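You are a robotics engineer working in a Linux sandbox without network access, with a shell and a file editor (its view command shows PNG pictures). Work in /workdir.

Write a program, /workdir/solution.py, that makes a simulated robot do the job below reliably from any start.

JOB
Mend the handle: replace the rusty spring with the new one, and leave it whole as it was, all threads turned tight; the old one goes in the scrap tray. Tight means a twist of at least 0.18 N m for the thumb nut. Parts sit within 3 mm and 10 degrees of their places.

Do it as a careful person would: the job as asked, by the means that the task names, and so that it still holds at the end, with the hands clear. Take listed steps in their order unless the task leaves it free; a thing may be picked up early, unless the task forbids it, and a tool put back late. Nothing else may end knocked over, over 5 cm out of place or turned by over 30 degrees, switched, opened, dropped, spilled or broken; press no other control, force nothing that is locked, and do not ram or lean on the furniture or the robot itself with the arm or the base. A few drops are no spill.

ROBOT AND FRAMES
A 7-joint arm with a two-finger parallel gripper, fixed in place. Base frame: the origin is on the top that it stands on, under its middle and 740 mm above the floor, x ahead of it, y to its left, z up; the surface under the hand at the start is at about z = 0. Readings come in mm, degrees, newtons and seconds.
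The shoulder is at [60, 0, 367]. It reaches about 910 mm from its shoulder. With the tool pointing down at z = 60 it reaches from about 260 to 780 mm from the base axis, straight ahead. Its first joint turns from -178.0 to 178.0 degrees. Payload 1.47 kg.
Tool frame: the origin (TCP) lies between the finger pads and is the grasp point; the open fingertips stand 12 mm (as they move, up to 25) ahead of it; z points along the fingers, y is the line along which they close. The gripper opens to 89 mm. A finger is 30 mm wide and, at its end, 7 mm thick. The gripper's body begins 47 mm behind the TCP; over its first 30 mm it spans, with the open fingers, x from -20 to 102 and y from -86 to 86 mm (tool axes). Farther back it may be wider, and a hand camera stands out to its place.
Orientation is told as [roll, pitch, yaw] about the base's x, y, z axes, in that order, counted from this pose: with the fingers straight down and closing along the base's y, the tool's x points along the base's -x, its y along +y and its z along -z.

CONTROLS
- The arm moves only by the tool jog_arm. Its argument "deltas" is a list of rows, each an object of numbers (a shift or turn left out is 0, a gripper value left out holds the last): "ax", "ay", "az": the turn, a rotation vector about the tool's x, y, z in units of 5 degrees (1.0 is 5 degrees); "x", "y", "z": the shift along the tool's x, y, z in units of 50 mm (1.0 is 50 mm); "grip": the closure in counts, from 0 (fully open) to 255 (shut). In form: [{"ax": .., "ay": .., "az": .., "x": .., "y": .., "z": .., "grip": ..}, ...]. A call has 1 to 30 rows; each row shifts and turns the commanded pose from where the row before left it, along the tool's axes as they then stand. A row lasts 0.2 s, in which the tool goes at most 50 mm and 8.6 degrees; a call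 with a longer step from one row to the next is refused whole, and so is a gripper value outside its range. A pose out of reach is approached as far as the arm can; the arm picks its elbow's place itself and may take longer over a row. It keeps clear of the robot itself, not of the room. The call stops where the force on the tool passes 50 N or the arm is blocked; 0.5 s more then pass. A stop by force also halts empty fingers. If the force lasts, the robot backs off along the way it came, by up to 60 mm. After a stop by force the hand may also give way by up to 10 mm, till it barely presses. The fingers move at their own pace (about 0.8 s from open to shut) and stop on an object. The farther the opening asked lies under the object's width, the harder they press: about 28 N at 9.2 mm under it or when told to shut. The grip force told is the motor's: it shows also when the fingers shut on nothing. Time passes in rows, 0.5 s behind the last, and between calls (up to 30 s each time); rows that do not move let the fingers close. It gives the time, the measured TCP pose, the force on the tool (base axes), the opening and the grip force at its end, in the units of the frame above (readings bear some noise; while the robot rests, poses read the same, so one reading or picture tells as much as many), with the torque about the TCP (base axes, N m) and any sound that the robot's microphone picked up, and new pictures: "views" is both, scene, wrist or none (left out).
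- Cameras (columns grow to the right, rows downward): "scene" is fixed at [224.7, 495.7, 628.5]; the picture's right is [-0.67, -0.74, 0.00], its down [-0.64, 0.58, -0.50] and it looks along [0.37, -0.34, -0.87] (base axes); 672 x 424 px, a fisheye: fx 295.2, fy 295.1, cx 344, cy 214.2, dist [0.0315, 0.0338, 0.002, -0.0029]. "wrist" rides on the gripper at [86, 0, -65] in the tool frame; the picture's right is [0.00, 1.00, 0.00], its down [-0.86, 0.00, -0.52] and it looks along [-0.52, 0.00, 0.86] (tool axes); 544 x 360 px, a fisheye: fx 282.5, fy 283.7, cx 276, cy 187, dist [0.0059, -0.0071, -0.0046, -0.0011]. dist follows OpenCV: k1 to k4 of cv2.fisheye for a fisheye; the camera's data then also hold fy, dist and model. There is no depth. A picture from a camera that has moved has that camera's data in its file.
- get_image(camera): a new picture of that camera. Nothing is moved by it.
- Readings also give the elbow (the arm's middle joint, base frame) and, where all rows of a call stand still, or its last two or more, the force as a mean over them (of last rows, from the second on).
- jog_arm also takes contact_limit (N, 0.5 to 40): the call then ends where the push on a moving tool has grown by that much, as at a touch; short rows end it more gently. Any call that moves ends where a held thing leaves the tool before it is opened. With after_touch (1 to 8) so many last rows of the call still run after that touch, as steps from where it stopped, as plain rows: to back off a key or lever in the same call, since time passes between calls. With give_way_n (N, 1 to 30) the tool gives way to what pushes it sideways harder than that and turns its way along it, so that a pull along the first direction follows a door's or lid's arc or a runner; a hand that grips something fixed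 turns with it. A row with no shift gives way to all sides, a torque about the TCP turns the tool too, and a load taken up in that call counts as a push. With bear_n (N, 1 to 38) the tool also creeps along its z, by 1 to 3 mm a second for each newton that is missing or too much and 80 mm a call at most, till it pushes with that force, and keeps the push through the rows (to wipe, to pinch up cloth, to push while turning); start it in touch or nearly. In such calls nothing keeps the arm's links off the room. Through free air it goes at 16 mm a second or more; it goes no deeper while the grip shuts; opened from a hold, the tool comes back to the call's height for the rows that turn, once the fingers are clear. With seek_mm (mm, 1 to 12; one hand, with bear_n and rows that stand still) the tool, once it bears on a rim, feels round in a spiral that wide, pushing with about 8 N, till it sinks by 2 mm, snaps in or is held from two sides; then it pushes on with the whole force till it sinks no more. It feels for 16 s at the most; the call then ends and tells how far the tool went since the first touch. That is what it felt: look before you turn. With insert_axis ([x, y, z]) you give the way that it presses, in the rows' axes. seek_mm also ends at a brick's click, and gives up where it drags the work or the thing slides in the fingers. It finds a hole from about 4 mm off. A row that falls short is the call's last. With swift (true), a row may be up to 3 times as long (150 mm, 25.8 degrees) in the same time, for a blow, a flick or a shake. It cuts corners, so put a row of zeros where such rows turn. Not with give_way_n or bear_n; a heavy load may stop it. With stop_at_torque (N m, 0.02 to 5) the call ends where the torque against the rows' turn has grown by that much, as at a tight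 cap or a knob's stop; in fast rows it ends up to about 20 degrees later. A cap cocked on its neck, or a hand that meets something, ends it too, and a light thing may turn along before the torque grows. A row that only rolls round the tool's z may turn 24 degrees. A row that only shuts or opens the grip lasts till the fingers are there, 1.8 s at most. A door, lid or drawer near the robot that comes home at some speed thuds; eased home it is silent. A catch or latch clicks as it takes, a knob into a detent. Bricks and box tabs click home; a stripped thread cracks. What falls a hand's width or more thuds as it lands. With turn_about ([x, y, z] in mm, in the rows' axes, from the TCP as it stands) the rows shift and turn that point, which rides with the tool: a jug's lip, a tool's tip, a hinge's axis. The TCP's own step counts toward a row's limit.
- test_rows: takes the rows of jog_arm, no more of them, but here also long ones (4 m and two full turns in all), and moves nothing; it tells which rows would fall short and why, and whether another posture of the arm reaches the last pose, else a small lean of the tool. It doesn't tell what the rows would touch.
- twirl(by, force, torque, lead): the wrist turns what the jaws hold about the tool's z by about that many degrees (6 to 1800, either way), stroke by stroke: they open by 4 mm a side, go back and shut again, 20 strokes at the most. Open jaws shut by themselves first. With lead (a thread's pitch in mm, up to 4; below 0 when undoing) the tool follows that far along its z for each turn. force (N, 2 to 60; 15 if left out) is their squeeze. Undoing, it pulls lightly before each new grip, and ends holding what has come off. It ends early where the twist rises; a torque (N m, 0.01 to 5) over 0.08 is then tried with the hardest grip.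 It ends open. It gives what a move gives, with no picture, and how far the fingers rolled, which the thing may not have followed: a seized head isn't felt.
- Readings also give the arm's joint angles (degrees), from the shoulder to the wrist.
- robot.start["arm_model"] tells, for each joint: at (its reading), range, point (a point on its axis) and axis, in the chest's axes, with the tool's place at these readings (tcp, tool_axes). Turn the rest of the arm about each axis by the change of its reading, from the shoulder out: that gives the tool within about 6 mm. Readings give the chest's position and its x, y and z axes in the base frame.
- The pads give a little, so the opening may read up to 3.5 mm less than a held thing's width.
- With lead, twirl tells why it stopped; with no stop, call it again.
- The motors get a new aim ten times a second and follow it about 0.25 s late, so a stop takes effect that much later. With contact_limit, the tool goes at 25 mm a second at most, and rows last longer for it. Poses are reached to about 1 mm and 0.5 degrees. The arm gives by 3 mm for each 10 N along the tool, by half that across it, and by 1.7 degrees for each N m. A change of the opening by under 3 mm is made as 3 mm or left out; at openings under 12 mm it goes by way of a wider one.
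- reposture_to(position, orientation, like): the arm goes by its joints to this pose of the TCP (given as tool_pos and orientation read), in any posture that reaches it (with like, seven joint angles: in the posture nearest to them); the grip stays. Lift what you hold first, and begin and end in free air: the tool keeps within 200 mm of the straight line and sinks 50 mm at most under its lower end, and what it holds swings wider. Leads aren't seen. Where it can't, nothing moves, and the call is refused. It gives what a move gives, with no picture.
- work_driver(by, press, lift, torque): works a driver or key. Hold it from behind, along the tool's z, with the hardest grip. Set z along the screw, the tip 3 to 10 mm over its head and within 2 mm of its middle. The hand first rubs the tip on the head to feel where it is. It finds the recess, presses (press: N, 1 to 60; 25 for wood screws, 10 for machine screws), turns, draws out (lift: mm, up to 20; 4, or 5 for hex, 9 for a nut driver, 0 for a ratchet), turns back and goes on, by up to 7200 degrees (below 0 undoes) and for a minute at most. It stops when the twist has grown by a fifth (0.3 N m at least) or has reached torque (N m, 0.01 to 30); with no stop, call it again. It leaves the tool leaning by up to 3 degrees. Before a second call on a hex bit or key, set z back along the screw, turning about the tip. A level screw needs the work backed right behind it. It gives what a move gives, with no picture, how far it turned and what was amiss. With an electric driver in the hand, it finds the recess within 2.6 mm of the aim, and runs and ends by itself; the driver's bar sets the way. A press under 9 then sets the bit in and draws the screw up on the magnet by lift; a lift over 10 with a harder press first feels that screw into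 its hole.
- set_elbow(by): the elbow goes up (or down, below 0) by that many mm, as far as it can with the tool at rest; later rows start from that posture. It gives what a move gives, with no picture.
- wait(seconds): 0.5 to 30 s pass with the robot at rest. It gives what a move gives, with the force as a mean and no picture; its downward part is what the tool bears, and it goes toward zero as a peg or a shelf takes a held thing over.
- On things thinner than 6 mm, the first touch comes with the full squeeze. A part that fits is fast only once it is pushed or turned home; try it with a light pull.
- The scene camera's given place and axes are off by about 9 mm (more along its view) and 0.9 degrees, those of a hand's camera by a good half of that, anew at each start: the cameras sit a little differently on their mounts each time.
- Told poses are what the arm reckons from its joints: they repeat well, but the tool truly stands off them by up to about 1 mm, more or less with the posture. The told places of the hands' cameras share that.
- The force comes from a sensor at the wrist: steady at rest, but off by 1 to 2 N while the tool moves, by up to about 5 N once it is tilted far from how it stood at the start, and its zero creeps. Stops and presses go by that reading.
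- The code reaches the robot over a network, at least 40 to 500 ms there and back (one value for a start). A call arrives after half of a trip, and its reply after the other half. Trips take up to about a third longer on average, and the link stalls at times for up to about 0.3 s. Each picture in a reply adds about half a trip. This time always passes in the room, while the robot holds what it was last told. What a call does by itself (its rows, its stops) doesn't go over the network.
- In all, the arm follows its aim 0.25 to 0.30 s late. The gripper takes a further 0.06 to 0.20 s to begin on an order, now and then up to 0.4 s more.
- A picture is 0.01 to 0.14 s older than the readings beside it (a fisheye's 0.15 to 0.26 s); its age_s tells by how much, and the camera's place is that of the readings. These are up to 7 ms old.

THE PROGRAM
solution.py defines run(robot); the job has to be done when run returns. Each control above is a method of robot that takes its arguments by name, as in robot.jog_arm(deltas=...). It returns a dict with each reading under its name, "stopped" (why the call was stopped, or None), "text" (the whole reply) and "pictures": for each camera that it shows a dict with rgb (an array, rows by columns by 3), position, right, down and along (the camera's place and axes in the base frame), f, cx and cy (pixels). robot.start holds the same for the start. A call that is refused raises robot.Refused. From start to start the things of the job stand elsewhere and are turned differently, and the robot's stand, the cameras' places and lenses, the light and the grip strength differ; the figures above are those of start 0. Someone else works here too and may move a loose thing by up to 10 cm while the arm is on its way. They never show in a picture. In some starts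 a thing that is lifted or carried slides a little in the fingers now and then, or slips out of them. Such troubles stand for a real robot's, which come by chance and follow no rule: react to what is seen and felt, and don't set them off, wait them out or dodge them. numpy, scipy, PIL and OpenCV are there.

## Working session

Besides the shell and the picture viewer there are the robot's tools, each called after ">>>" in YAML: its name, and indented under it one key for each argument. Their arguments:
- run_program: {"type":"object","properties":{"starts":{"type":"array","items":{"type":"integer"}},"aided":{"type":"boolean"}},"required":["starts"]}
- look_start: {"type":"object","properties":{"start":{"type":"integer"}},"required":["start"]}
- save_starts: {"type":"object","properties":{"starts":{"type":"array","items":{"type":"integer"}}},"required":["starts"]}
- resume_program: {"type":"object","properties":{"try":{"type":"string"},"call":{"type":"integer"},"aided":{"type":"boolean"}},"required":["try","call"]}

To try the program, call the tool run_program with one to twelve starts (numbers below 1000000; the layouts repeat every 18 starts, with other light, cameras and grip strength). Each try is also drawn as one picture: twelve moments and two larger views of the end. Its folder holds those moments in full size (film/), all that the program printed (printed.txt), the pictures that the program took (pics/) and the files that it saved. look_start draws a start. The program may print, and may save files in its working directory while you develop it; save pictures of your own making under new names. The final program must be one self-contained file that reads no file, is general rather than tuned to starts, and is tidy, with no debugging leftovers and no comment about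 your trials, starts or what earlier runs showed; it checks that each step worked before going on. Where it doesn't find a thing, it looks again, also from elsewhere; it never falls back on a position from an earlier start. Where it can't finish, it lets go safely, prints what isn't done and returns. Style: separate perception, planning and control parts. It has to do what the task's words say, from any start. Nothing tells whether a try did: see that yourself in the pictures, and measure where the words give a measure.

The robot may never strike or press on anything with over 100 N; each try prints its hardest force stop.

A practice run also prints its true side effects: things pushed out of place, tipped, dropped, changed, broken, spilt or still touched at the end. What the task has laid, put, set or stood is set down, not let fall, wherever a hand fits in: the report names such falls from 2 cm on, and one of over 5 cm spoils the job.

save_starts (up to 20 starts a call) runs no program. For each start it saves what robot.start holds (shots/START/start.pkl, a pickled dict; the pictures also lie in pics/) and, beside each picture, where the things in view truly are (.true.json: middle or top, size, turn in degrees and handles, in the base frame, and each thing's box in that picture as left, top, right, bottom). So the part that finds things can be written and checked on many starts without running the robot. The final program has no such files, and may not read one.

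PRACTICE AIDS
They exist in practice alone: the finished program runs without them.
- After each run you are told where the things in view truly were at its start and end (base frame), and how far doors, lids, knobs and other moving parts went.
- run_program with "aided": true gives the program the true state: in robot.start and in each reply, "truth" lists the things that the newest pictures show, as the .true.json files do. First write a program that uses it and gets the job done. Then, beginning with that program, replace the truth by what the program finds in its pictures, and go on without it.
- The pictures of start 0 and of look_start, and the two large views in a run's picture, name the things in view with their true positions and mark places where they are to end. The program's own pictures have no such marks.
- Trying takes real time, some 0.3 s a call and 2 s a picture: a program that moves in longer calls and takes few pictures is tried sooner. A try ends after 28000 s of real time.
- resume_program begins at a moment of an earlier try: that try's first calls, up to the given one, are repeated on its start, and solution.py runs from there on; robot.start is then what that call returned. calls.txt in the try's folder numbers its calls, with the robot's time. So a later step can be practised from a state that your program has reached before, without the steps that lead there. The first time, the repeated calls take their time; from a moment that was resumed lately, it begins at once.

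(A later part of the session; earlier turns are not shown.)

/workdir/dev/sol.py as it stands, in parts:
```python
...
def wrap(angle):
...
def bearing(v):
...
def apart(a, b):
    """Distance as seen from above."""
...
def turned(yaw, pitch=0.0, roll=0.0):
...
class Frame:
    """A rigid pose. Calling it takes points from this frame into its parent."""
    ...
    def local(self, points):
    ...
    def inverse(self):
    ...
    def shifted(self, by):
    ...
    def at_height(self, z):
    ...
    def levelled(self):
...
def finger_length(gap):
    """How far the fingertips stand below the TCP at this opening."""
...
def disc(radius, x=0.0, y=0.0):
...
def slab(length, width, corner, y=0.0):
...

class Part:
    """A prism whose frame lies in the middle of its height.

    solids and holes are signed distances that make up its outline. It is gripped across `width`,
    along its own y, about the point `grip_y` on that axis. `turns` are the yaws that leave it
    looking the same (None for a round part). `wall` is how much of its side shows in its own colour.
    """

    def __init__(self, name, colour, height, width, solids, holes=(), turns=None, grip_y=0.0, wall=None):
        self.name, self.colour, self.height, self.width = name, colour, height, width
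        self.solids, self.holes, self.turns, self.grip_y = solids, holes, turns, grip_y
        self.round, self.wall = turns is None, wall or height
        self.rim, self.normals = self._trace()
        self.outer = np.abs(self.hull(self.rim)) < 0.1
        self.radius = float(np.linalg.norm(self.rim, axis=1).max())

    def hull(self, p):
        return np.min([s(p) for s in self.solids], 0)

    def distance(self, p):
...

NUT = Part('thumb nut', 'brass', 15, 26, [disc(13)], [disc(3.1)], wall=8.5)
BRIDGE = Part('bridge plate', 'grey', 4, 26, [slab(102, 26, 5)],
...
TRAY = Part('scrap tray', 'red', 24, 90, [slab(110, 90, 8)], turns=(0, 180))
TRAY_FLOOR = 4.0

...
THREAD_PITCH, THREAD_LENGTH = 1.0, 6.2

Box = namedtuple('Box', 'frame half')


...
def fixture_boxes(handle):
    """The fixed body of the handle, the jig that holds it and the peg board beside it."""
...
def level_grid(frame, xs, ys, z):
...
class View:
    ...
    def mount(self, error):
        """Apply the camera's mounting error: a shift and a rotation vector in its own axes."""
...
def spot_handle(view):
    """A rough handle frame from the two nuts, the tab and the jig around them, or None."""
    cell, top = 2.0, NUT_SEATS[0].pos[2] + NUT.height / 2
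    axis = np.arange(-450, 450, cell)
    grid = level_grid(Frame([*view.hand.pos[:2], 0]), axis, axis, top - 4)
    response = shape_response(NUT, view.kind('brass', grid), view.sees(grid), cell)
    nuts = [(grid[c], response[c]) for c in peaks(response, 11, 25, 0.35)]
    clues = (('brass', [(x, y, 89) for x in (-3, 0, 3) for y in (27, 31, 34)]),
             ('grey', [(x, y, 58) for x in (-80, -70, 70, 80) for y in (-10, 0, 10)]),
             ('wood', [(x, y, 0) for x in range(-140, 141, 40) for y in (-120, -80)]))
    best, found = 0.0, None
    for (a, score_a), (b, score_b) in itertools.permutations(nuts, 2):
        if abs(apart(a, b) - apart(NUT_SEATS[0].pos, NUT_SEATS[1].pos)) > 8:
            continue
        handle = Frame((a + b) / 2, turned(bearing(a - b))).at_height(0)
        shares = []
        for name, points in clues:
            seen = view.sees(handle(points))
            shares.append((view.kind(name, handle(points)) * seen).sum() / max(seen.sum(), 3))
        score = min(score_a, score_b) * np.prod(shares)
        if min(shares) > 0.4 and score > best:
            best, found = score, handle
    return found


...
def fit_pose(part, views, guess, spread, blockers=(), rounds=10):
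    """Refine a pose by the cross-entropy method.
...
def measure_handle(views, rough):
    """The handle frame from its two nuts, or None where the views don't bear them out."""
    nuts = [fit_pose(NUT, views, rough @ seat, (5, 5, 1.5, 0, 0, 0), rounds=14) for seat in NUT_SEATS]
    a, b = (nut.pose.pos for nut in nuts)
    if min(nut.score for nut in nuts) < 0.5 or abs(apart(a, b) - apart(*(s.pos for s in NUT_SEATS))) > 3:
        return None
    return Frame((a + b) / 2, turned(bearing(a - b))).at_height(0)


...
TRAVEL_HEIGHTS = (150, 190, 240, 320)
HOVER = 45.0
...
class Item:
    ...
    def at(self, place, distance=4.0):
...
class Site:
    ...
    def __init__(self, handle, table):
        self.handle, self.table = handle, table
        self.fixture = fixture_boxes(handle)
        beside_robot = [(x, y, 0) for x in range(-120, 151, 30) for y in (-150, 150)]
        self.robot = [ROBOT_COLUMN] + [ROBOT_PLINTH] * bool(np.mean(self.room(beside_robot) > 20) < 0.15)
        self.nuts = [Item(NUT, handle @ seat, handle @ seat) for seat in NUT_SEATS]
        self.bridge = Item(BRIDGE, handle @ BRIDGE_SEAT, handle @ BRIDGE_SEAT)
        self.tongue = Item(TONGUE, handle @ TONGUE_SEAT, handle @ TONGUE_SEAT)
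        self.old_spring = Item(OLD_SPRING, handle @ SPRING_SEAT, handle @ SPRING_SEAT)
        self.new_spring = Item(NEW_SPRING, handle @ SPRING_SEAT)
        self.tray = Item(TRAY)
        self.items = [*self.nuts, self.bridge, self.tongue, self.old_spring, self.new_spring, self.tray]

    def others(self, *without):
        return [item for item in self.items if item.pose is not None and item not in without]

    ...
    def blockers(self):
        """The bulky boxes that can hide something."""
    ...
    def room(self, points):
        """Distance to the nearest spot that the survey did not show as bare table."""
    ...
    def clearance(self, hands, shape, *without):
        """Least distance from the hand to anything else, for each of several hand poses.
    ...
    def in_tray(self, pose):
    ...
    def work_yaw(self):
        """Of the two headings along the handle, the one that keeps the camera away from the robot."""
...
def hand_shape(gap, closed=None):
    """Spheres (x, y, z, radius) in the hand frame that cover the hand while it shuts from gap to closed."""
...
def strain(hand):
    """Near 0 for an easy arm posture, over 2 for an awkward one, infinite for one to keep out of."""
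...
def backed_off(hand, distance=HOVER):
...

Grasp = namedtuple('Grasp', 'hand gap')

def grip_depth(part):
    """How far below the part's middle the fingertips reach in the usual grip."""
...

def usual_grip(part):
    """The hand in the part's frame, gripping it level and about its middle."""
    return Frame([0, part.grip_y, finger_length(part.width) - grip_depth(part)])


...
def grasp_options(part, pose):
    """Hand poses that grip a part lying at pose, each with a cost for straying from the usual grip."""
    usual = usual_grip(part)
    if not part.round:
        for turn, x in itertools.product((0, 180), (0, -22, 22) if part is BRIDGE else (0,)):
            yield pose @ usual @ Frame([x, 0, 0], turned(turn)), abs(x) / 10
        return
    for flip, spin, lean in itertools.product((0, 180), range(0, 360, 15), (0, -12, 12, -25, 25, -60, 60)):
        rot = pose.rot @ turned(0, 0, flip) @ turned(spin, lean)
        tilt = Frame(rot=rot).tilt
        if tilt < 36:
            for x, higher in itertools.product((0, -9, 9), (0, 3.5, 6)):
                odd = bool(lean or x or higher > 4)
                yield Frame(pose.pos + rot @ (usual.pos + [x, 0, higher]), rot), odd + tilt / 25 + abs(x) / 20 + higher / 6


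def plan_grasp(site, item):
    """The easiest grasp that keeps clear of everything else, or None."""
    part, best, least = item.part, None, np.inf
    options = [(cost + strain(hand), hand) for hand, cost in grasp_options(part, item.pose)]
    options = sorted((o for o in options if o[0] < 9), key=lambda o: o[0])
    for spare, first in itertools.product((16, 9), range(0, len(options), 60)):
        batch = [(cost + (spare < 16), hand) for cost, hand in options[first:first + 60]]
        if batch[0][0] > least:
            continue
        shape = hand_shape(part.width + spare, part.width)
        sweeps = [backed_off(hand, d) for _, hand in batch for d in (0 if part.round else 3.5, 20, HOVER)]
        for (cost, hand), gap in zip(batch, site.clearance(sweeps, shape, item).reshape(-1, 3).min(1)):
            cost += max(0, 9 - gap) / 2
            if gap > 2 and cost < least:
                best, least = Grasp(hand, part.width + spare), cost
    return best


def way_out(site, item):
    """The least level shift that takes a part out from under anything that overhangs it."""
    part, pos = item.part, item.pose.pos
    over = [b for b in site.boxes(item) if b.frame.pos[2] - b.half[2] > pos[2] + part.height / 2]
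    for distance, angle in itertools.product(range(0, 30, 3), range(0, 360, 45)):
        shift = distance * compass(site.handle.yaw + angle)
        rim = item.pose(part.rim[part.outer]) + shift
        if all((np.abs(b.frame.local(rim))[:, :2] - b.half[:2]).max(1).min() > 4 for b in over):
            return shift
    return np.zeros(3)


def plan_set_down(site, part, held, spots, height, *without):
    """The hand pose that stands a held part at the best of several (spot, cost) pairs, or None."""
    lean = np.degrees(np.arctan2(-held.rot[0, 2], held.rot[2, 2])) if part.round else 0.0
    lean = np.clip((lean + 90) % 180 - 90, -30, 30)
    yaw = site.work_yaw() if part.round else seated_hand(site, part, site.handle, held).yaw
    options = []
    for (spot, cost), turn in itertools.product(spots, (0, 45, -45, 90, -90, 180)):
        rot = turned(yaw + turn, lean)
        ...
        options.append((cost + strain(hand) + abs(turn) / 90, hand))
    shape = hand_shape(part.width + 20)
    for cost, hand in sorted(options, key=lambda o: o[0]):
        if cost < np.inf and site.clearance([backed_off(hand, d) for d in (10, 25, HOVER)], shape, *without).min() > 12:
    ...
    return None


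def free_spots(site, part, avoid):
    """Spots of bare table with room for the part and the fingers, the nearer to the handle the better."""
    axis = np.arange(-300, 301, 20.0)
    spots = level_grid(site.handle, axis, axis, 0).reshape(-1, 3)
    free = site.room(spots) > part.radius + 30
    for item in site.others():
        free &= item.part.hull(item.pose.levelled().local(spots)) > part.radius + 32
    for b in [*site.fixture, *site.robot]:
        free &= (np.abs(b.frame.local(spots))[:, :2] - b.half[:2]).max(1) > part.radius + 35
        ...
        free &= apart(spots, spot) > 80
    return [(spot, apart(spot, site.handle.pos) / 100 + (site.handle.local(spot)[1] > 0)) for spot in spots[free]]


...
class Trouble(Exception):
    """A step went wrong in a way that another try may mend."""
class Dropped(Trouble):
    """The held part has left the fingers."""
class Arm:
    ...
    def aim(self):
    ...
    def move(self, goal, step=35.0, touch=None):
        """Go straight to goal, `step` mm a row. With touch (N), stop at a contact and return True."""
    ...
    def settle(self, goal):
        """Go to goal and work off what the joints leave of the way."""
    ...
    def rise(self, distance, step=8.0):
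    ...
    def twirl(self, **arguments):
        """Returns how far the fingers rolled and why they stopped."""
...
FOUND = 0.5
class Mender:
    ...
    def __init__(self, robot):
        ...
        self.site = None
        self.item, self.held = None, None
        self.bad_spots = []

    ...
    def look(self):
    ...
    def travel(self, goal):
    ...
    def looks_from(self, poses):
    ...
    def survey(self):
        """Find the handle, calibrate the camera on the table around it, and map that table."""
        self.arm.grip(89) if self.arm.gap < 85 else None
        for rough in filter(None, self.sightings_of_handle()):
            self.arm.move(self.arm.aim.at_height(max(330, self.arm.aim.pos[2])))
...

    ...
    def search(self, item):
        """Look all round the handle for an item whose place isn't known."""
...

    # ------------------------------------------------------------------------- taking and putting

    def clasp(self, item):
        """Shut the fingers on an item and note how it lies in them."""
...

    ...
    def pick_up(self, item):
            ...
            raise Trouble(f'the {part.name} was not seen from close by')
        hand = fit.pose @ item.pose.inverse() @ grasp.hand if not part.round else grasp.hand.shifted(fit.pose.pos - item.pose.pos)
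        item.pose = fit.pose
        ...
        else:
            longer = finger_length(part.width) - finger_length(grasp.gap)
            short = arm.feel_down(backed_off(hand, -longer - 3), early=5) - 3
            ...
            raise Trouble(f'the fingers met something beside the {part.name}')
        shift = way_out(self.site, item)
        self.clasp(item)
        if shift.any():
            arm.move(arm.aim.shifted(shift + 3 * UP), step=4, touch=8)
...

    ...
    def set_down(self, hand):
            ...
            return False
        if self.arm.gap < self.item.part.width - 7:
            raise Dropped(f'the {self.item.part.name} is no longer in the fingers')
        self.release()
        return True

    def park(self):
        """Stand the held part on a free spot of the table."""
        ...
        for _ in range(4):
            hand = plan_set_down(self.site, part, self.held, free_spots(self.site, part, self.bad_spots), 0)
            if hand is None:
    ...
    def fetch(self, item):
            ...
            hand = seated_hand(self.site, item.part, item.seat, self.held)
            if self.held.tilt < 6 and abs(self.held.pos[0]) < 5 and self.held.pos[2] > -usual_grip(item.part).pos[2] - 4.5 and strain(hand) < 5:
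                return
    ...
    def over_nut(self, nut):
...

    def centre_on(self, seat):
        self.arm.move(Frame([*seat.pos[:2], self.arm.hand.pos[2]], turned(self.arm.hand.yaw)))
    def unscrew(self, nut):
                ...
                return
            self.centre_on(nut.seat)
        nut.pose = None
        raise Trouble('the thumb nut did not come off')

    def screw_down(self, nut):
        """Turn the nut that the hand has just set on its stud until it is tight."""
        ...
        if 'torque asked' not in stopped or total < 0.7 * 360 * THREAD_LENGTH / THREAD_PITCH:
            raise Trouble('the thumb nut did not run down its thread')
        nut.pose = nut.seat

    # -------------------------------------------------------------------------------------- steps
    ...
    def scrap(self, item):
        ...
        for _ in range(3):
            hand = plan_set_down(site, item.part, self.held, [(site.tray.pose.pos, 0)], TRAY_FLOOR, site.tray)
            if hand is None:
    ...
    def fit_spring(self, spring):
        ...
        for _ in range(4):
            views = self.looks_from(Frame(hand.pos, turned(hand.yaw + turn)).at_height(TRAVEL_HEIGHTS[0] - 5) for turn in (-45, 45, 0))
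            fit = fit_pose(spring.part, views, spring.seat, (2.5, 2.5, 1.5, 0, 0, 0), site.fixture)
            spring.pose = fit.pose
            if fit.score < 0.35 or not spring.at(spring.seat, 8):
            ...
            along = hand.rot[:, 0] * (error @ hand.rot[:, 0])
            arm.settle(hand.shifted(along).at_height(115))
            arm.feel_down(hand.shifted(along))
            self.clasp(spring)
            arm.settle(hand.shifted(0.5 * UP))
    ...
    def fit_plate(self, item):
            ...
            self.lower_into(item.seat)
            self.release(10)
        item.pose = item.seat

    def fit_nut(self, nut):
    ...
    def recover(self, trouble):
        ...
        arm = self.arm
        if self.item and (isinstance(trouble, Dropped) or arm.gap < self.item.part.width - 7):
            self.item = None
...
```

View /workdir/runs/013_start23/film.png

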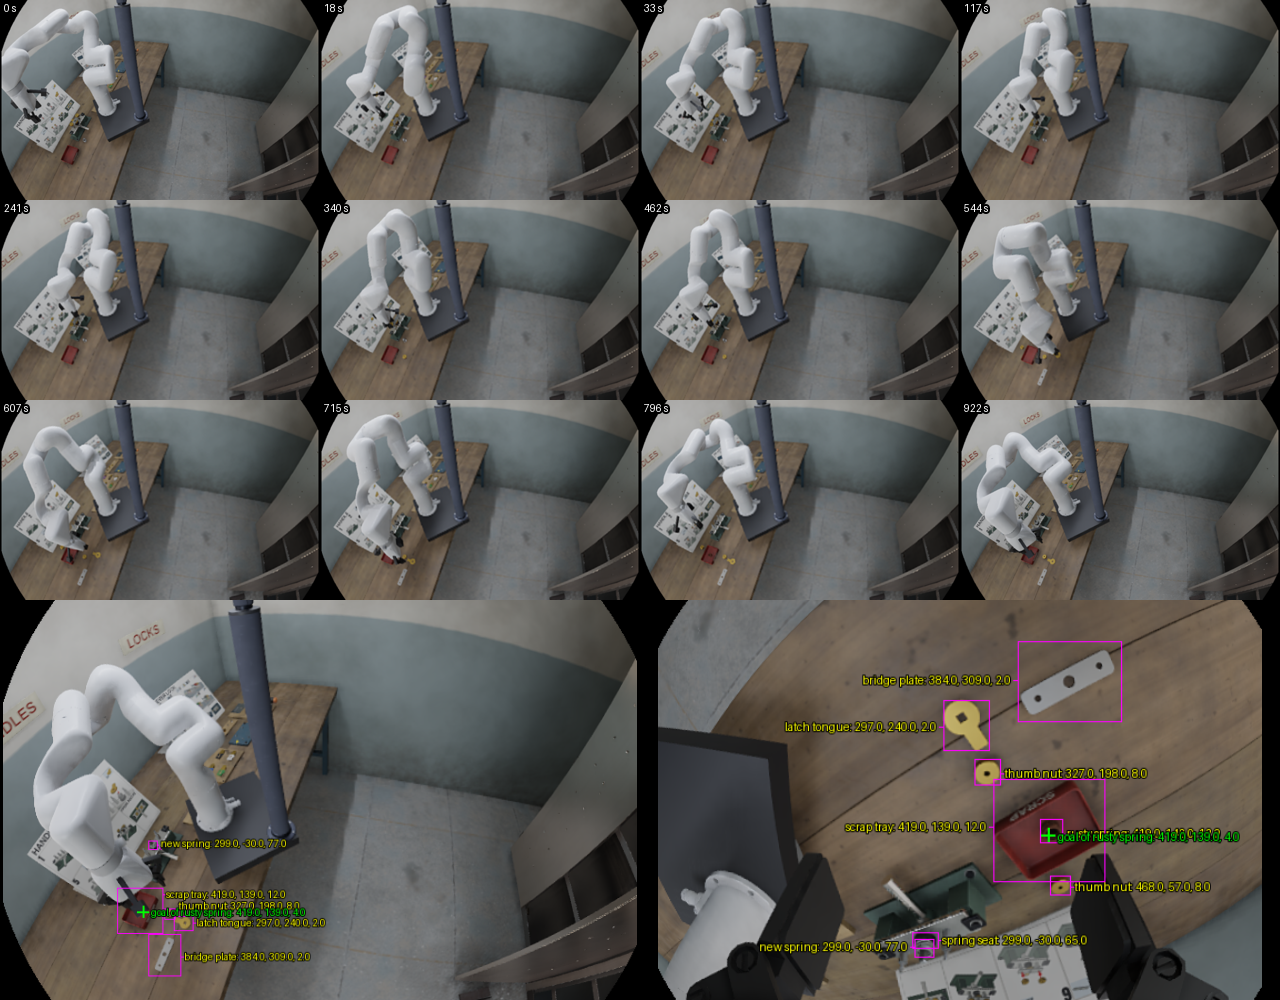

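```bash
cd /workdir; cp -r src /tmp/src_v1; python3 - <<'E'
import re
def sub(f,a,b,n=1):
    s=open(f).read(); assert s.count(a)>=1,(f,a); assert n==0 or s.count(a)==n,(f,a,s.count(a)); open(f,'w').write(s.replace(a,b))
A,B,C,D,E=[f'src/{x}.py' for x in('a_model','b_perception','c_planning','d_control','e_job')]
sub(A,'''class Part:
    """A prism whose frame lies in the middle of its height.

    solids and holes are signed distances that make up its outline. It is gripped across `width`,
    along its own y, about the point `grip_y` on that axis. `turns` are the yaws that leave it
    looking the same (None for a round part). `wall` is how much of its side shows in its own colour.
    """

    def __init__(self, name, colour, height, width, solids, holes=(), turns=None, grip_y=0.0, wall=None):
        self.name, self.colour, self.height, self.width = name, colour, height, width
        self.solids, self.holes, self.turns, self.grip_y = solids, holes, turns, grip_y
''','''Grip = namedtuple('Grip', 'width x y turn', defaults=(0, 0, 0))


class Part:
    """A prism whose frame lies in the middle of its height.

    solids and holes are signed distances that make up its outline. The first of its grips is the
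    usual one, with which it fits into the handle. `turns` are the yaws that leave it looking the
    same (None for a round part). `wall` is how much of its side shows in its own colour.
    """

    def __init__(self, name, colour, height, grips, solids, holes=(), turns=None, wall=None):
        self.name, self.colour, self.height, self.grips = name, colour, height, grips
        self.solids, self.holes, self.turns, self.width = solids, holes, turns, grips[0].width
''')
s=open(A).read()
i=s.index("NUT = Part("); j=s.index("TRAY_FLOOR")
s=s[:i]+'''NUT = Part('thumb nut', 'brass', 15, [Grip(26)], [disc(13)], [disc(3.1)], wall=8.5)
BRIDGE = Part('bridge plate', 'grey', 4, [Grip(26, x) for x in (0, -22, 22, -44, 44)], [slab(102, 26, 5)],
              [disc(6.3), disc(3.5, 36), disc(3.5, -36)], turns=(0, 180), wall=0.5)
TONGUE = Part('latch tongue', 'brass', 4,
              [Grip(56, 0, 10), *(Grip(36, 0, 0, turn) for turn in (90, 70, 110)), Grip(16, 0, 35, 90)],
              [disc(18), slab(16, 38, 3, 19)], [slab(9, 9, 0.3)], turns=(0,), wall=3)
NEW_SPRING = Part('new spring', 'grey', 16, [Grip(24)], [disc(11.7)], [disc(8.4)], wall=13)
OLD_SPRING = Part('rusty spring', 'red', 16, [Grip(24)], [disc(11.7)], [disc(8.4)], wall=13)
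TRAY = Part('scrap tray', 'red', 24, [Grip(90)], [slab(110, 90, 8)], turns=(0, 180))
'''+s[j:]
open(A,'w').write(s)

sub(C,'''        self.handle, self.table = handle, table
        self.fixture = fixture_boxes(handle)
''','''        self.handle, self.table, self.studs = handle, table, {}
        self.fixture = fixture_boxes(handle)
''')
sub(C,'''    def others(self, *without):''','''    def note_stud(self, nut, pos):
        """Correct the handle's frame by a stud whose place the fingers have felt."""
        self.studs[nut] = np.array([pos[0], pos[1], nut.seat.pos[2]])
        if len(self.studs) < len(self.nuts):
            handle = self.handle.shifted(self.studs[nut] - nut.seat.pos)
        else:
            handle = handle_between(*(self.studs[n] for n in self.nuts))
        change = handle @ self.handle.inverse()
        self.handle, self.fixture = handle, fixture_boxes(handle)
        for item in self.items:
            if item.seat is not None:
                item.pose = change @ item.pose if item.at(item.seat) else item.pose
                item.seat = change @ item.seat

    def others(self, *without):''')
sub(A,'''Box = namedtuple('Box', 'frame half')
''','''
def handle_between(nut, other_nut):
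    return Frame((nut + other_nut) / 2, turned(bearing(nut - other_nut))).at_height(0)


Box = namedtuple('Box', 'frame half')
''')
sub(B,"        handle = Frame((a + b) / 2, turned(bearing(a - b))).at_height(0)\n","        handle = handle_between(a, b)\n")
sub(B,"    return Frame((a + b) / 2, turned(bearing(a - b))).at_height(0)\n","    return handle_between(a, b)\n")
sub(C,"Grasp = namedtuple('Grasp', 'hand gap')","Grasp = namedtuple('Grasp', 'hand width gap')")
sub(C,'''def usual_grip(part):
    """The hand in the part's frame, gripping it level and about its middle."""
    return Frame([0, part.grip_y, finger_length(part.width) - grip_depth(part)])
''','''def grip_frame(part, grip):
    """The hand in the part's frame."""
    return Frame([grip.x, grip.y, finger_length(grip.width) - grip_depth(part)], turned(grip.turn))


def usual_grip(part):
    return grip_frame(part, part.grips[0])


def held_squarely(part, held):
    """Whether a part lies in the hand much as in the usual grip."""
    usual = usual_grip(part).inverse()
    askew = 0 if part.round else abs(wrap(2 * held.yaw)) / 2
    return held.tilt < 6 and askew < 10 and abs(held.pos[0]) < 5 and held.pos[2] > usual.pos[2] - 4.5
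''')
sub(C,'''    """Hand poses that grip a part lying at pose, each with a cost for straying from the usual grip."""
    usual = usual_grip(part)
    if not part.round:
        for turn, x in itertools.product((0, 180), (0, -22, 22) if part is BRIDGE else (0,)):
            yield pose @ usual @ Frame([x, 0, 0], turned(turn)), abs(x) / 10
        return
''','''    """(hand pose, width, cost) for each way to grip a part; it costs to stray from the usual grip."""
    if not part.round:
        for (rank, grip), turn in itertools.product(enumerate(part.grips), (0, 180)):
            yield pose @ grip_frame(part, grip) @ Frame(rot=turned(turn)), grip.width, 3 * bool(rank) + rank / 4
        return
    usual = usual_grip(part)
''')
sub(C,'''                yield Frame(pose.pos + rot @ (usual.pos + [x, 0, higher]), rot), odd + tilt / 25 + abs(x) / 20 + higher / 6
''','''                hand = Frame(pose.pos + rot @ (usual.pos + [x, 0, higher]), rot)
                yield hand, part.width, odd + tilt / 25 + abs(x) / 20 + higher / 6
''')
s=open(C).read()
i=s.index("def plan_grasp("); j=s.index("def way_out")
s=s[:i]+'''def plan_grasp(site, item, *without):
    """The easiest grasp that keeps clear of everything else, or None."""
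    part, best, least = item.part, None, np.inf
    options = [(cost + strain(hand), hand, width) for hand, width, cost in grasp_options(part, item.pose)]
    options = sorted((o for o in options if o[0] < 9), key=lambda o: o[0])
    size = 60 if part.round else 1
    for spare, first in itertools.product((16, 9), range(0, len(options), size)):
        batch = options[first:first + size]
        lowest, _, width = batch[0]
        if lowest > least:
            continue
        sweeps = [backed_off(hand, d) for _, hand, _ in batch for d in (0 if part.round else 3.5, 20, HOVER)]
        gaps = site.clearance(sweeps, hand_shape(width + spare, width), item, *without).reshape(-1, 3).min(1)
        for (cost, hand, _), gap in zip(batch, gaps):
            cost += (spare < 16) + max(0, 9 - gap) / 2
            if gap > 2 and cost < least:
                best, least = Grasp(hand, width, width + spare), cost
    return best


def item_in_the_way(site, item):
    """A loose neighbour that can be taken away to make room for gripping an item, or None."""
    for other in site.others(item, site.tray):
        loose = not other.at(other.seat, 9) and not site.in_tray(other.pose)
        if loose and apart(other.pose.pos, item.pose.pos) < 130:
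            if plan_grasp(site, item, other) and plan_grasp(site, other):
                return other
    return None


'''+s[j:]
open(C,'w').write(s)
sub(C,'''def plan_set_down(site, part, held, spots, height, *without):''','''def plan_set_down(site, part, held, gap, spots, height, *without):''')
sub(C,"    shape = hand_shape(part.width + 20)\n","    shape = hand_shape(gap + 20)\n")
sub(C,'''    """Spots of bare table with room for the part and the fingers, the nearer to the handle the better."""
    axis = np.arange(-300, 301, 20.0)
    spots = level_grid(site.handle, axis, axis, 0).reshape(-1, 3)
    free = site.room(spots) > part.radius + 30
    for item in site.others():
        free &= item.part.hull(item.pose.levelled().local(spots)) > part.radius + 32
''','''    """(spot, cost) for spots of bare table with room for the part and the fingers; near and roomy is cheap."""
    axis = np.arange(-300, 301, 20.0)
    spots = level_grid(site.handle, axis, axis, 0).reshape(-1, 3)
    spare = np.min([site.room(spots)] + [item.part.hull(item.pose.levelled().local(spots))
                                         for item in site.others()], 0) - part.radius
    free = spare > 30
''')
sub(C,'''    return [(spot, apart(spot, site.handle.pos) / 100 + (site.handle.local(spot)[1] > 0)) for spot in spots[free]]
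''','''    costs = apart(spots, site.handle.pos) / 100 + (site.handle.local(spots)[:, 1] > 0) + np.maximum(55 - spare, 0) / 40
    return list(zip(spots[free], costs[free]))
''')

sub(E,"        self.item, self.held = None, None\n","        self.item, self.held, self.width = None, None, 0.0\n")
sub(E,"        self.arm.grip(89) if self.arm.gap < 85 else None\n","")
s=open(E).read()
i=s.index("    def clasp(self"); j=s.index("        hand = fit.pose @ item.pose.inverse()")
s=s[:i]+'''    def clasp(self, item, width):
        """Shut the fingers on an item and note how it lies in them."""
        self.arm.grip(0)
        if not -5 < self.arm.gap - width < 3:
            item.pose = None
            raise Trouble(f'the fingers missed the {item.part.name}')
        self.hold(item, width)

    def hold(self, item, width):
        self.item, self.held, self.width = item, self.arm.hand.inverse() @ item.pose, width
        item.pose = None

    def release(self, spare=12):
        item, self.item = self.item, None
        item.pose = self.arm.hand @ self.held
        self.arm.grip(self.width + spare)
        self.arm.rise(HOVER)

    def fingers_empty(self):
        return self.arm.gap < self.width - 7

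    def check_grip(self):
        if self.fingers_empty():
            raise Dropped(f'the {self.item.part.name} is no longer in the fingers')

    def check_hold(self):
        """See how the part lies in the fingers now; it may have slid."""
        part, view = self.item.part, self.look()
        self.check_grip()
        fit = fit_pose(part, [view], view.hand @ self.held, (2.5, 2.5, 0.7, 0, 0, 0 if part.round else 3))
        if fit.score > FOUND:
            self.held = view.hand.inverse() @ fit.pose

    def find_grasp(self, item):
        """Plan a grasp, first putting aside a loose neighbour if that leaves no room for one."""
        grasp = plan_grasp(self.site, item)
        other = None if grasp else item_in_the_way(self.site, item)
        if other:
            self.pick_up(other)
            self.park()
            grasp = plan_grasp(self.site, item)
        if grasp is None:
            item.pose = None
            raise Trouble(f'there is no room to grip the {item.part.name}')
        return grasp

    def pick_up(self, item):
        """Take a loose item from wherever it lies."""
        arm, part = self.arm, item.part
        for _ in range(4):
            if item.pose is None:
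                self.search(item)
            grasp = self.find_grasp(item)
            arm.grip(grasp.gap)
            self.travel(backed_off(grasp.hand))
            fit = fit_pose(part, [self.look()], item.pose, (3, 3, 0, 0, 0, 0 if part.round else 4), self.site.blockers())
            if fit.score > FOUND:
                break
            item.pose = None
        else:
            raise Trouble(f'the {part.name} was not seen from close by')
'''+s[j:]
open(E,'w').write(s)
sub(E,"longer = finger_length(part.width) - finger_length(grasp.gap)","longer = finger_length(grasp.width) - finger_length(grasp.gap)")
sub(E,"        shift = way_out(self.site, item)\n        self.clasp(item)\n","        shift = way_out(self.site, item)\n        self.clasp(item, grasp.width)\n")
sub(E,"        self.clasp(item)\n        if arm.move(arm.aim.at_height(TRAVEL","        self.clasp(item, part.width)\n        if arm.move(arm.aim.at_height(TRAVEL")
sub(E,"self.clasp(spring)","self.clasp(spring, spring.part.width)")
sub(E,'''        if self.arm.gap < self.item.part.width - 7:
            raise Dropped(f'the {self.item.part.name} is no longer in the fingers')
        self.release()
''','''        self.check_grip()
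        self.release()
''')
sub(E,"hand = plan_set_down(self.site, part, self.held, free_spots(self.site, part, self.bad_spots), 0)","spots = free_spots(self.site, part, self.bad_spots)\n            hand = plan_set_down(self.site, part, self.held, self.width, spots, 0)")
sub(E,"            hand = plan_set_down(site, item.part, self.held, [(site.tray.pose.pos, 0)], TRAY_FLOOR, site.tray)","            spots = [(site.tray.pose.pos, 0)]\n            hand = plan_set_down(site, item.part, self.held, self.width, spots, TRAY_FLOOR, site.tray)")
sub(E,"            if self.held.tilt < 6 and abs(self.held.pos[0]) < 5 and self.held.pos[2] > -usual_grip(item.part).pos[2] - 4.5 and strain(hand) < 5:","            if held_squarely(item.part, self.held) and strain(hand) < 5:")
s=open(E).read()
i=s.index("    def centre_on("); j=s.index("    def screw_down(")
s=s[:i]+'''    def level_hand(self):
        self.arm.move(self.arm.hand.levelled())

    def tune_mount(self):
        """Turning has centred the held nut in the fingers: make the camera see it there."""
        view = self.look()
        truly = view.hand @ self.held
        fit = fit_pose(NUT, [view], truly, (2, 2, 0, 0, 0, 0))
        if fit.score > FOUND and apart(fit.pose.pos, truly.pos) < 3.5:
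            self.mount[:3] -= (fit.pose.pos - truly.pos) @ view.told.rot

    def unscrew(self, nut):
        arm = self.arm
        self.over_nut(nut)
        for _ in range(5):
            _, stopped = arm.twirl(by=-1800, lead=-THREAD_PITCH, force=25)
            nut.pose = arm.hand.shifted(-usual_grip(NUT).pos).levelled()
            if 'come off' in stopped:
                self.hold(nut, NUT.width)
                if apart(arm.hand.pos, nut.seat.pos) < 3.5 and nut not in self.site.studs:
                    self.site.note_stud(nut, arm.hand.pos)
                    self.tune_mount()
                arm.move(arm.aim.at_height(TRAVEL_HEIGHTS[0]), step=5)
                return
            self.level_hand()
        nut.pose = None
        raise Trouble('the thumb nut did not come off')

'''+s[j:]
open(E,'w').write(s)
sub(E,"            self.centre_on(nut.seat)\n","            self.level_hand()\n")
sub(E,"arm.gap < self.item.part.width - 7):","self.fingers_empty()):")
sub(E,'''            self.release(10)
        item.pose = item.seat
''','''            self.release(10)
        self.confirm_seated(item)
''')
sub(E,'''            raise Trouble('the thumb nut did not run down its thread')
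        nut.pose = nut.seat
''','''            raise Trouble('the thumb nut did not run down its thread')
        self.confirm_seated(nut)
''')
sub(E,'''    # ------------------------------------------------------------------------- taking and putting
''','''    def looks_at_handle(self):
        self.arm.grip(70)
        yaw = self.site.work_yaw()
        poses = [Frame(self.site.handle.pos, turned(yaw + turn)).at_height(TRAVEL_HEIGHTS[0]) for turn in (-45, 45, 0)]
        return self.looks_from(poses)

    def confirm_seated(self, item):
        part = item.part
        fit = fit_pose(part, self.looks_at_handle(), item.seat, (1.5, 1.5, 2, 0, 0, 0 if part.round else 3))
        item.pose = fit.pose
        seated = fit.score > 0.35 and item.at(item.seat, 3) and abs(wrap(fit.pose.yaw - item.seat.yaw)) < 9
        item.pose = item.seat if seated else None
        if not seated:
            raise Trouble(f'the {part.name} is not seen in its place')

    # ------------------------------------------------------------------------- taking and putting
''')
sub(E,'''            views = self.looks_from(Frame(hand.pos, turned(hand.yaw + turn)).at_height(TRAVEL_HEIGHTS[0] - 5) for turn in (-45, 45, 0))
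            fit = fit_pose(spring.part, views, spring.seat, (2.5, 2.5, 1.5, 0, 0, 0), site.fixture)
''','''            fit = fit_pose(spring.part, self.looks_at_handle(), spring.seat, (2.5, 2.5, 1.5, 0, 0, 0), site.fixture)
''')
sub(E,"            arm.settle(hand.shifted(along).at_height(115))\n","            arm.grip(spring.part.width + 12)\n            arm.settle(hand.shifted(along).at_height(TRAVEL_HEIGHTS[0] - 8))\n")
E
grep -n "grip_y\|\.width" src/*.py | cut -c1-150; python3 dev/ev.py 013_start20 140 218 full | cut -c1-200 | awk 'NR<95'
```

```text
src/a_model.py:127:        self.solids, self.holes, self.turns, self.width = solids, holes, turns, grips[0].width
src/c_planning.py:205:    return Frame([grip.x, grip.y, finger_length(grip.width) - grip_depth(part)], turned(grip.turn))
src/c_planning.py:231:            yield pose @ grip_frame(part, grip) @ Frame(rot=turned(turn)), grip.width, 3 * bool(rank) + rank / 4
src/c_planning.py:241:                yield hand, part.width, odd + tilt / 25 + abs(x) / 20 + higher / 6
src/e_job.py:14:        self.item, self.held, self.width = None, None, 0.0
src/e_job.py:132:        self.item, self.held, self.width = item, self.arm.hand.inverse() @ item.pose, width
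src/e_job.py:138:        self.arm.grip(self.width + spare)
src/e_job.py:142:        return self.arm.gap < self.width - 7
src/e_job.py:190:            longer = finger_length(grasp.width) - finger_length(grasp.gap)
src/e_job.py:197:        self.clasp(item, grasp.width)
src/e_job.py:206:        arm.grip(part.width + 11)
src/e_job.py:217:        self.clasp(item, part.width)
src/e_job.py:238:            hand = plan_set_down(self.site, part, self.held, self.width, spots, 0)
src/e_job.py:283:        arm.grip(NUT.width + 16)
src/e_job.py:307:                self.hold(nut, NUT.width)
src/e_job.py:362:            hand = plan_set_down(site, item.part, self.held, self.width, spots, TRAY_FLOOR, site.tray)
src/e_job.py:393:            arm.grip(spring.part.width + 12)
src/e_job.py:396:            self.clasp(spring, spring.part.width)
140 pick_up/settle/move t727 [134.1,590.0,56.6] [0.0,-0.1,-90.2] F [-0.3,-0.1,-0.3] g 72.0 j [73,48,11,96,-13,38,1]
141 pick_up/feel_down/move t729 [134.1,589.6,25.0] [0.0,-0.2,-90.2] F [0.3,0.0,-0.2] g 72.0 j [74,52,10,94,-14,36,2] {cl: 6}
142 pick_up/feel_down/move t731 [133.9,590.7,18.1] [-0.2,0.2,-89.7] F [-0.2,-0.1,0.3] g 72.0 j [74,53,10,94,-14,34,1] {cl: 3} @ 6: touch by as much as was asked; the commanded pose now lies on the row
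143 fetch/pick_up/move t733 [134.6,589.3,22.4] [0.5,0.0,-90.2] F [-0.3,-0.1,-0.1] g 72.0 j [74,52,10,94,-14,35,2]
144 pick_up/clasp/grip t735 [134.2,589.5,22.7] [0.5,0.0,-90.2] F [-0.2,-0.2,-0.1] g 55.9 j [74,52,10,94,-14,35,2]
145 pick_up/rise/move t737 [134.1,590.0,67.9] [0.5,0.0,-90.2] F [-0.2,-0.2,-0.6] g 55.9 j [73,46,11,96,-14,39,2]
146 lower_into/travel/move t739 [134.8,589.2,150.5] [0.4,0.0,-90.2] F [0.3,-0.3,-0.2] g 55.9 j [71,37,14,97,-12,48,0]
147 lower_into/travel/move t742 [294.9,389.9,149.5] [0.4,0.0,-90.2] F [0.0,-0.1,-0.6] g 55.9 j [47,15,12,132,-6,34,-26]
148 lower_into/travel/move t743 [294.8,390.3,149.5] [0.5,0.0,-90.2] F [0.2,-0.2,-0.3] g 55.9 j [47,15,12,132,-6,34,-26]
149 lower_into/check_hold/look t744 [294.8,390.3,149.5] [0.5,0.0,-90.2] F [0.1,0.0,-0.6] g 55.9 j [47,15,12,132,-6,34,-26] {views: wrist}
   # latch tongue n1 ([286.0,390.1,128.1],[-89.1,0.0,0.0]) d[1.3,-0.8,-0.7] s0.98
150 lower_into/settle/move t745 [293.1,390.3,130.7] [0.5,0.1,-90.7] F [-0.1,-0.4,-0.5] g 55.9 j [47,17,12,132,-8,31,-24]
151 lower_into/feel_down/move t748 [293.0,389.7,120.5] [0.5,0.0,-90.7] F [-0.2,-0.5,-0.6] g 55.9 j [48,19,11,132,-8,29,-24] {cl: 3} @ 8: touch by as much as was asked; the commanded pose now lies on t
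152 fit_plate/lower_into/seek t758 [292.7,388.8,108.0] [0.9,0.5,-90.7] F [0.5,-0.1,-0.2] g 55.9 j [48,20,11,133,-10,26,-23] {bear_n: 6,seek_mm: 4} @ 10: it sank and bears again,or is held from two sid
153 lower_into/feel_down/move t759 [292.7,388.9,107.9] [0.9,0.5,-90.7] F [0.3,-0.1,0.4] g 55.9 j [48,20,11,133,-10,26,-23] {cl: 3} @ 2: touch by as much as was asked; the commanded pose now lies on th
154 fit_plate/release/grip t761 [292.7,388.9,107.9] [0.9,0.5,-90.7] F [-0.2,-0.2,-0.3] g 65.5 j [48,20,11,133,-10,26,-23]
155 release/rise/move t763 [291.4,387.9,152.7] [0.9,0.5,-90.8] F [-0.2,0.0,-0.2] g 65.5 j [46,13,13,133,-6,33,-25]
   # plan_grasp (([84.8,450.3,25.1],[-90.0,0.0,0.0]),42)
156 fetch/pick_up/grip t765 [291.4,388.1,152.7] [0.9,0.5,-90.7] F [0.2,0.0,-0.1] g 42.9 j [46,14,13,133,-6,33,-25]
157 pick_up/travel/move t767 [85.0,450.2,70.4] [0.0,-0.3,-89.8] F [0.4,0.1,-0.1] g 42.4 j [70,27,15,131,-17,23,9]
158 fetch/pick_up/look t768 [85.0,450.0,70.4] [-0.1,-0.3,-89.8] F [0.0,0.2,0.0] g 42.9 j [70,27,15,132,-17,23,9] {views: wrist}
   # bridge plate n1 ([85.1,450.2,2.0],[-89.8,0.0,0.0]) d[0.3,-0.1,0.0] s0.93
159 pick_up/settle/move t770 [85.3,449.5,59.7] [-0.3,0.2,-89.7] F [0.1,-0.3,-0.2] g 42.4 j [71,29,14,132,-18,21,10]
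160 pick_up/settle/move t771 [85.2,450.6,60.0] [0.0,0.1,-89.8] F [-0.2,-0.3,-0.4] g 42.9 j [71,29,14,131,-18,21,10]
161 pick_up/feel_down/move t773 [85.3,450.7,31.9] [0.0,0.1,-89.8] F [-0.1,0.0,-0.6] g 42.4 j [73,34,11,130,-20,18,12] {cl: 6}
162 pick_up/feel_down/move t775 [84.9,450.1,23.9] [0.0,0.1,-89.8] F [0.1,0.1,-0.2] g 42.4 j [74,35,10,130,-21,17,12] {cl: 3} @ 6: touch by as much as was asked; the commanded pose now lies on the rows
163 fetch/pick_up/move t776 [84.8,450.1,24.9] [0.0,0.1,-89.8] F [-0.1,-0.1,0.0] g 42.9 j [74,35,10,130,-21,17,12]
164 pick_up/clasp/grip t778 [85.1,450.2,25.3] [0.3,-0.2,-89.8] F [0.3,-0.6,-0.3] g 26.0 j [74,35,10,129,-21,18,12]
165 pick_up/rise/move t780 [84.5,450.1,70.1] [0.2,-0.3,-89.8] F [0.0,-0.2,-1.1] g 26.0 j [70,27,15,131,-18,23,10]
166 lower_into/travel/move t783 [284.4,389.9,150.2] [0.2,-0.2,-89.7] F [0.4,0.2,-0.5] g 26.0 j [44,14,16,133,-8,34,-24]
167 lower_into/check_hold/look t784 [284.5,389.7,149.8] [0.2,-0.3,-89.8] F [0.2,-0.1,-1.1] g 26.0 j [44,14,16,133,-8,34,-24] {views: wrist}
   # bridge plate n1 ([285.7,389.5,127.1],[-89.4,-0.1,-0.1]) d[1.3,-0.1,0.6] s0.79
168 lower_into/settle/move t785 [283.5,390.8,139.1] [0.3,-0.3,-90.3] F [-0.1,0.1,-1.1] g 26.0 j [44,16,16,133,-9,32,-23]
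169 lower_into/settle/move t786 [283.3,390.7,138.6] [0.2,-0.3,-90.3] F [0.4,-0.1,-0.9] g 26.0 j [44,16,16,133,-9,32,-23]
170 lower_into/settle/move t788 [282.2,390.2,138.8] [0.7,0.0,-90.8] F [0.0,0.0,-0.8] g 26.0 j [44,16,16,133,-9,32,-22]
171 lower_into/feel_down/move t791 [283.1,390.1,115.4] [0.3,-0.2,-90.3] F [0.0,0.2,0.3] g 26.0 j [45,19,15,133,-11,29,-21] {cl: 3} @ 14: touch by as much as was asked; the commanded pose now lies on t
172 fit_plate/release/grip t793 [283.1,390.1,115.3] [0.3,-0.2,-90.3] F [-0.2,0.0,0.0] g 36.4 j [45,19,15,133,-11,29,-21]
173 release/rise/move t795 [282.1,390.1,160.6] [0.3,-0.2,-90.3] F [-0.2,0.0,-0.4] g 36.4 j [43,13,17,133,-7,35,-24]
   # plan_grasp (([184.6,450.6,27.6],[-111.6,0.0,0.0]),42)
174 fetch/pick_up/grip t797 [282.2,390.1,160.4] [0.3,-0.2,-90.3] F [-0.3,-0.1,-0.3] g 42.4 j [43,13,17,133,-7,35,-24]
175 pick_up/travel/move t799 [185.2,450.7,149.7] [0.1,0.0,-111.6] F [0.1,-0.3,-0.2] g 42.4 j [56,17,18,129,-9,35,13]
176 pick_up/travel/move t800 [184.6,450.6,73.2] [0.0,0.0,-111.4] F [0.3,-0.1,0.0] g 42.4 j [60,29,14,128,-16,25,17]
177 fetch/pick_up/look t801 [184.4,450.0,72.8] [0.0,0.0,-111.5] F [0.1,-0.2,-0.3] g 42.4 j [60,29,14,128,-16,25,17] {views: wrist}
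   # thumb nut n1 ([187.0,450.8,7.5],[98.4,0.0,0.0]) d[2.4,0.2,0.0] s0.95
178 pick_up/settle/move t803 [187.1,450.6,63.0] [0.0,0.0,-111.5] F [0.0,0.1,-0.1] g 42.4 j [60,30,13,128,-16,24,18]
179 pick_up/feel_down/move t805 [187.0,450.6,33.0] [-0.1,0.0,-111.8] F [0.0,0.0,-0.3] g 42.4 j [62,35,11,126,-18,20,19] {cl: 6}
180 pick_up/feel_down/move t806 [186.9,450.5,26.9] [0.0,0.0,-111.9] F [0.1,0.1,-0.4] g 42.4 j [62,36,10,126,-18,19,20] {cl: 3}
181 pick_up/clasp/grip t808 [186.8,450.5,27.1] [0.0,0.0,-111.4] F [-0.2,0.3,-0.4] g 26.8 j [62,36,10,126,-19,19,19]
182 pick_up/rise/move t810 [186.5,450.5,72.5] [-0.1,0.0,-111.4] F [0.1,-0.2,-0.7] g 26.8 j [59,29,14,128,-16,25,17]
183 lower_into/travel/move t812 [187.1,450.6,150.4] [0.0,0.0,-111.4] F [0.2,0.0,-0.4] g 26.8 j [55,17,19,129,-10,35,12]
184 lower_into/travel/move t814 [283.7,353.6,149.7] [0.0,0.1,-90.2] F [0.1,-0.3,-0.8] g 26.8 j [39,9,19,140,-6,32,-28]
185 lower_into/travel/move t815 [283.9,353.3,149.3] [0.0,0.1,-90.3] F [-0.1,0.1,-0.5] g 26.8 j [39,9,18,140,-6,31,-28]
186 lower_into/check_hold/look t816 [283.9,353.2,149.3] [0.0,0.1,-90.3] F [0.1,-0.1,-0.6] g 26.8 j [39,9,18,140,-6,31,-28] {views: wrist}
   # thumb nut n1 ([285.3,353.5,130.3],[119.5,-0.1,-0.0]) d[1.4,-0.1,0.6] s1.00
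187 lower_into/settle/move t818 [282.6,354.0,140.6] [0.0,0.1,-89.7] F [0.0,0.2,-0.4] g 26.8 j [39,11,18,140,-7,30,-28]
188 lower_into/feel_down/move t821 [283.1,354.2,127.3] [0.0,0.1,-89.8] F [0.1,0.3,0.1] g 26.8 j [39,13,18,140,-8,28,-26] {cl: 3} @ 9: touch by as much as was asked; the commanded pose now lies on the 
189 fit_nut/screw_down/twirl t885 [283.7,354.0,124.7] [0.6,-0.2,49.6] F [0.2,0.2,-0.2] g 40.8 j [86,15,-27,140,16,28,176]  fingers rolled: 1120.0
190 screw_down/centre_on/move t886 [284.9,354.5,124.9] [0.1,0.0,49.6] F [0.3,0.2,-0.3] g 40.8 j [89,15,-30,139,17,28,176]
191 fit_nut/screw_down/twirl t947 [283.9,354.4,122.4] [1.0,0.3,49.4] F [0.0,0.3,0.0] g 40.8 j [87,16,-28,139,18,28,175]  fingers rolled: 900.0
192 screw_down/centre_on/move t948 [283.4,354.3,122.1] [-0.4,0.0,49.5] F [-0.2,0.0,-0.2] g 40.8 j [92,16,-32,139,18,28,176]
193 fit_nut/screw_down/twirl t974 [283.1,353.8,121.3] [-0.3,-0.1,104.6] F [-0.3,0.4,-0.3] g 41.1 j [78,14,-19,140,10,26,126]  fingers rolled: 146.0 | stopped: the twist at the wrist rose to the torque
194 fit_nut/screw_down/move t976 [283.1,353.9,150.3] [-0.4,-0.1,104.6] F [0.2,0.2,-0.3] g 41.1 j [79,9,-21,140,6,31,129]
   # plan_grasp (([164.5,510.0,27.6],[-95.1,0.0,0.0]),42)
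195 fetch/pick_up/grip t977 [283.2,353.9,150.2] [-0.3,-0.1,104.6] F [-0.1,0.4,0.0] g 41.1 j [79,9,-21,140,6,31,129]
196 pick_up/travel/move t982 [164.3,509.5,150.0] [0.2,0.0,-95.1] F [-0.2,0.0,0.0] g 41.1 j [70,24,9,117,-6,40,-2]
197 pick_up/travel/move t984 [164.5,510.1,73.1] [0.2,0.0,-95.2] F [0.1,0.1,0.5] g 41.1 j [71,35,8,116,-9,30,0]
198 fetch/pick_up/look t985 [164.4,509.5,72.9] [0.2,0.0,-95.2] F [0.4,0.3,0.1] g 41.1 j [71,34,8,116,-9,30,0] {views: wrist}
   # thumb nut n1 ([166.8,511.1,7.5],[99.9,0.0,0.0]) d[2.4,1.1,0.0] s0.95
199 pick_up/settle/move t987 [166.1,511.0,62.2] [0.0,-0.1,-94.9] F [0.2,-0.1,0.1] g 41.1 j [70,36,8,115,-9,29,0]
200 pick_up/settle/move t988 [165.9,511.0,62.3] [-0.1,-0.1,-94.9] F [-0.1,0.3,-0.1] g 41.1 j [70,36,8,115,-9,29,0]
201 pick_up/settle/move t989 [167.2,511.7,63.2] [-0.1,-0.1,-94.9] F [0.2,-0.1,0.3] g 41.1 j [70,36,8,115,-9,29,0]
202 pick_up/feel_down/move t991 [167.3,510.8,33.2] [-0.3,0.2,-95.4] F [0.2,0.2,0.1] g 41.1 j [70,40,7,114,-10,25,0] {cl: 6}
203 pick_up/feel_down/move t993 [167.1,511.1,27.3] [-0.1,-0.2,-94.9] F [0.2,0.3,-0.3] g 41.1 j [71,42,7,114,-10,26,0] {cl: 3}
204 pick_up/clasp/grip t994 [167.2,510.7,27.4] [0.1,0.0,-94.9] F [0.1,0.3,-0.1] g 26.8 j [71,41,6,114,-10,25,0]
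205 pick_up/rise/move t997 [166.7,510.8,72.8] [0.1,0.0,-94.9] F [0.3,0.2,-0.7] g 26.8 j [70,35,8,116,-10,30,0]
206 lower_into/travel/move t998 [166.8,510.2,149.8] [0.1,0.0,-95.0] F [0.0,-0.2,-0.4] g 26.8 j [70,25,9,116,-6,40,-3]
207 lower_into/travel/move t1000 [283.7,425.3,150.3] [0.0,0.1,-90.2] F [-0.2,0.2,-0.5] g 26.8 j [55,18,8,126,-4,36,-25]
208 lower_into/travel/move t1002 [284.5,425.5,149.8] [0.1,0.0,-89.8] F [-0.1,0.2,-0.5] g 26.8 j [55,18,8,126,-4,36,-25]
209 lower_into/check_hold/look t1003 [284.4,425.4,149.8] [0.1,0.0,-89.8] F [0.2,0.5,-0.4] g 26.8 j [55,18,8,126,-4,36,-25] {views: wrist}
   # thumb nut n1 ([285.8,425.3,129.8],[105.0,0.0,0.0]) d[1.8,-0.5,-0.1] s0.94
210 lower_into/settle/move t1004 [283.3,426.1,141.4] [0.0,0.0,-89.8] F [0.3,0.1,-0.5] g 26.8 j [55,20,8,126,-4,35,-25]
211 lower_into/feel_down/move t1007 [283.3,426.3,127.3] [0.1,0.0,-90.2] F [0.3,0.0,0.1] g 26.8 j [55,21,7,126,-5,33,-24] {cl: 3} @ 9: touch by as much as was asked; the commanded pose now lies on the 
212 fit_nut/screw_down/twirl t1070 [283.3,425.9,124.7] [0.3,0.0,59.4] F [0.2,0.0,0.1] g 39.5 j [76,22,-14,126,10,33,175]  fingers rolled: 1110.0
213 screw_down/centre_on/move t1071 [284.4,426.4,124.5] [0.3,0.0,59.4] F [0.1,0.5,-0.2] g 39.5 j [76,22,-14,126,10,33,175]
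214 fit_nut/screw_down/twirl t1132 [283.2,425.6,122.1] [0.6,0.2,59.7] F [0.4,0.1,-0.2] g 40.8 j [73,22,-11,126,9,32,176]  fingers rolled: 900.0
215 screw_down/centre_on/move t1133 [284.1,426.2,122.0] [-0.1,0.0,59.7] F [0.3,0.2,0.0] g 40.8 j [76,23,-13,126,9,32,176]
216 fit_nut/screw_down/twirl t1158 [283.4,425.8,121.3] [-0.1,0.1,103.9] F [0.0,0.0,-0.1] g 40.0 j [67,22,-4,126,3,32,136]  fingers rolled: 146.0 | stopped: the twist at the wrist rose to the torque as
217 fit_nut/screw_down/move t1160 [283.0,425.0,150.3] [-0.1,0.1,103.9] F [0.1,0.5,0.1] g 40.0 j [67,18,-5,126,2,36,137]
218 withdraw/move t1162 [283.4,426.1,240.3] [-0.1,0.1,103.9] F [0.2,0.2,0.3] g 40.0 j [67,8,-5,122,1,50,138]
```

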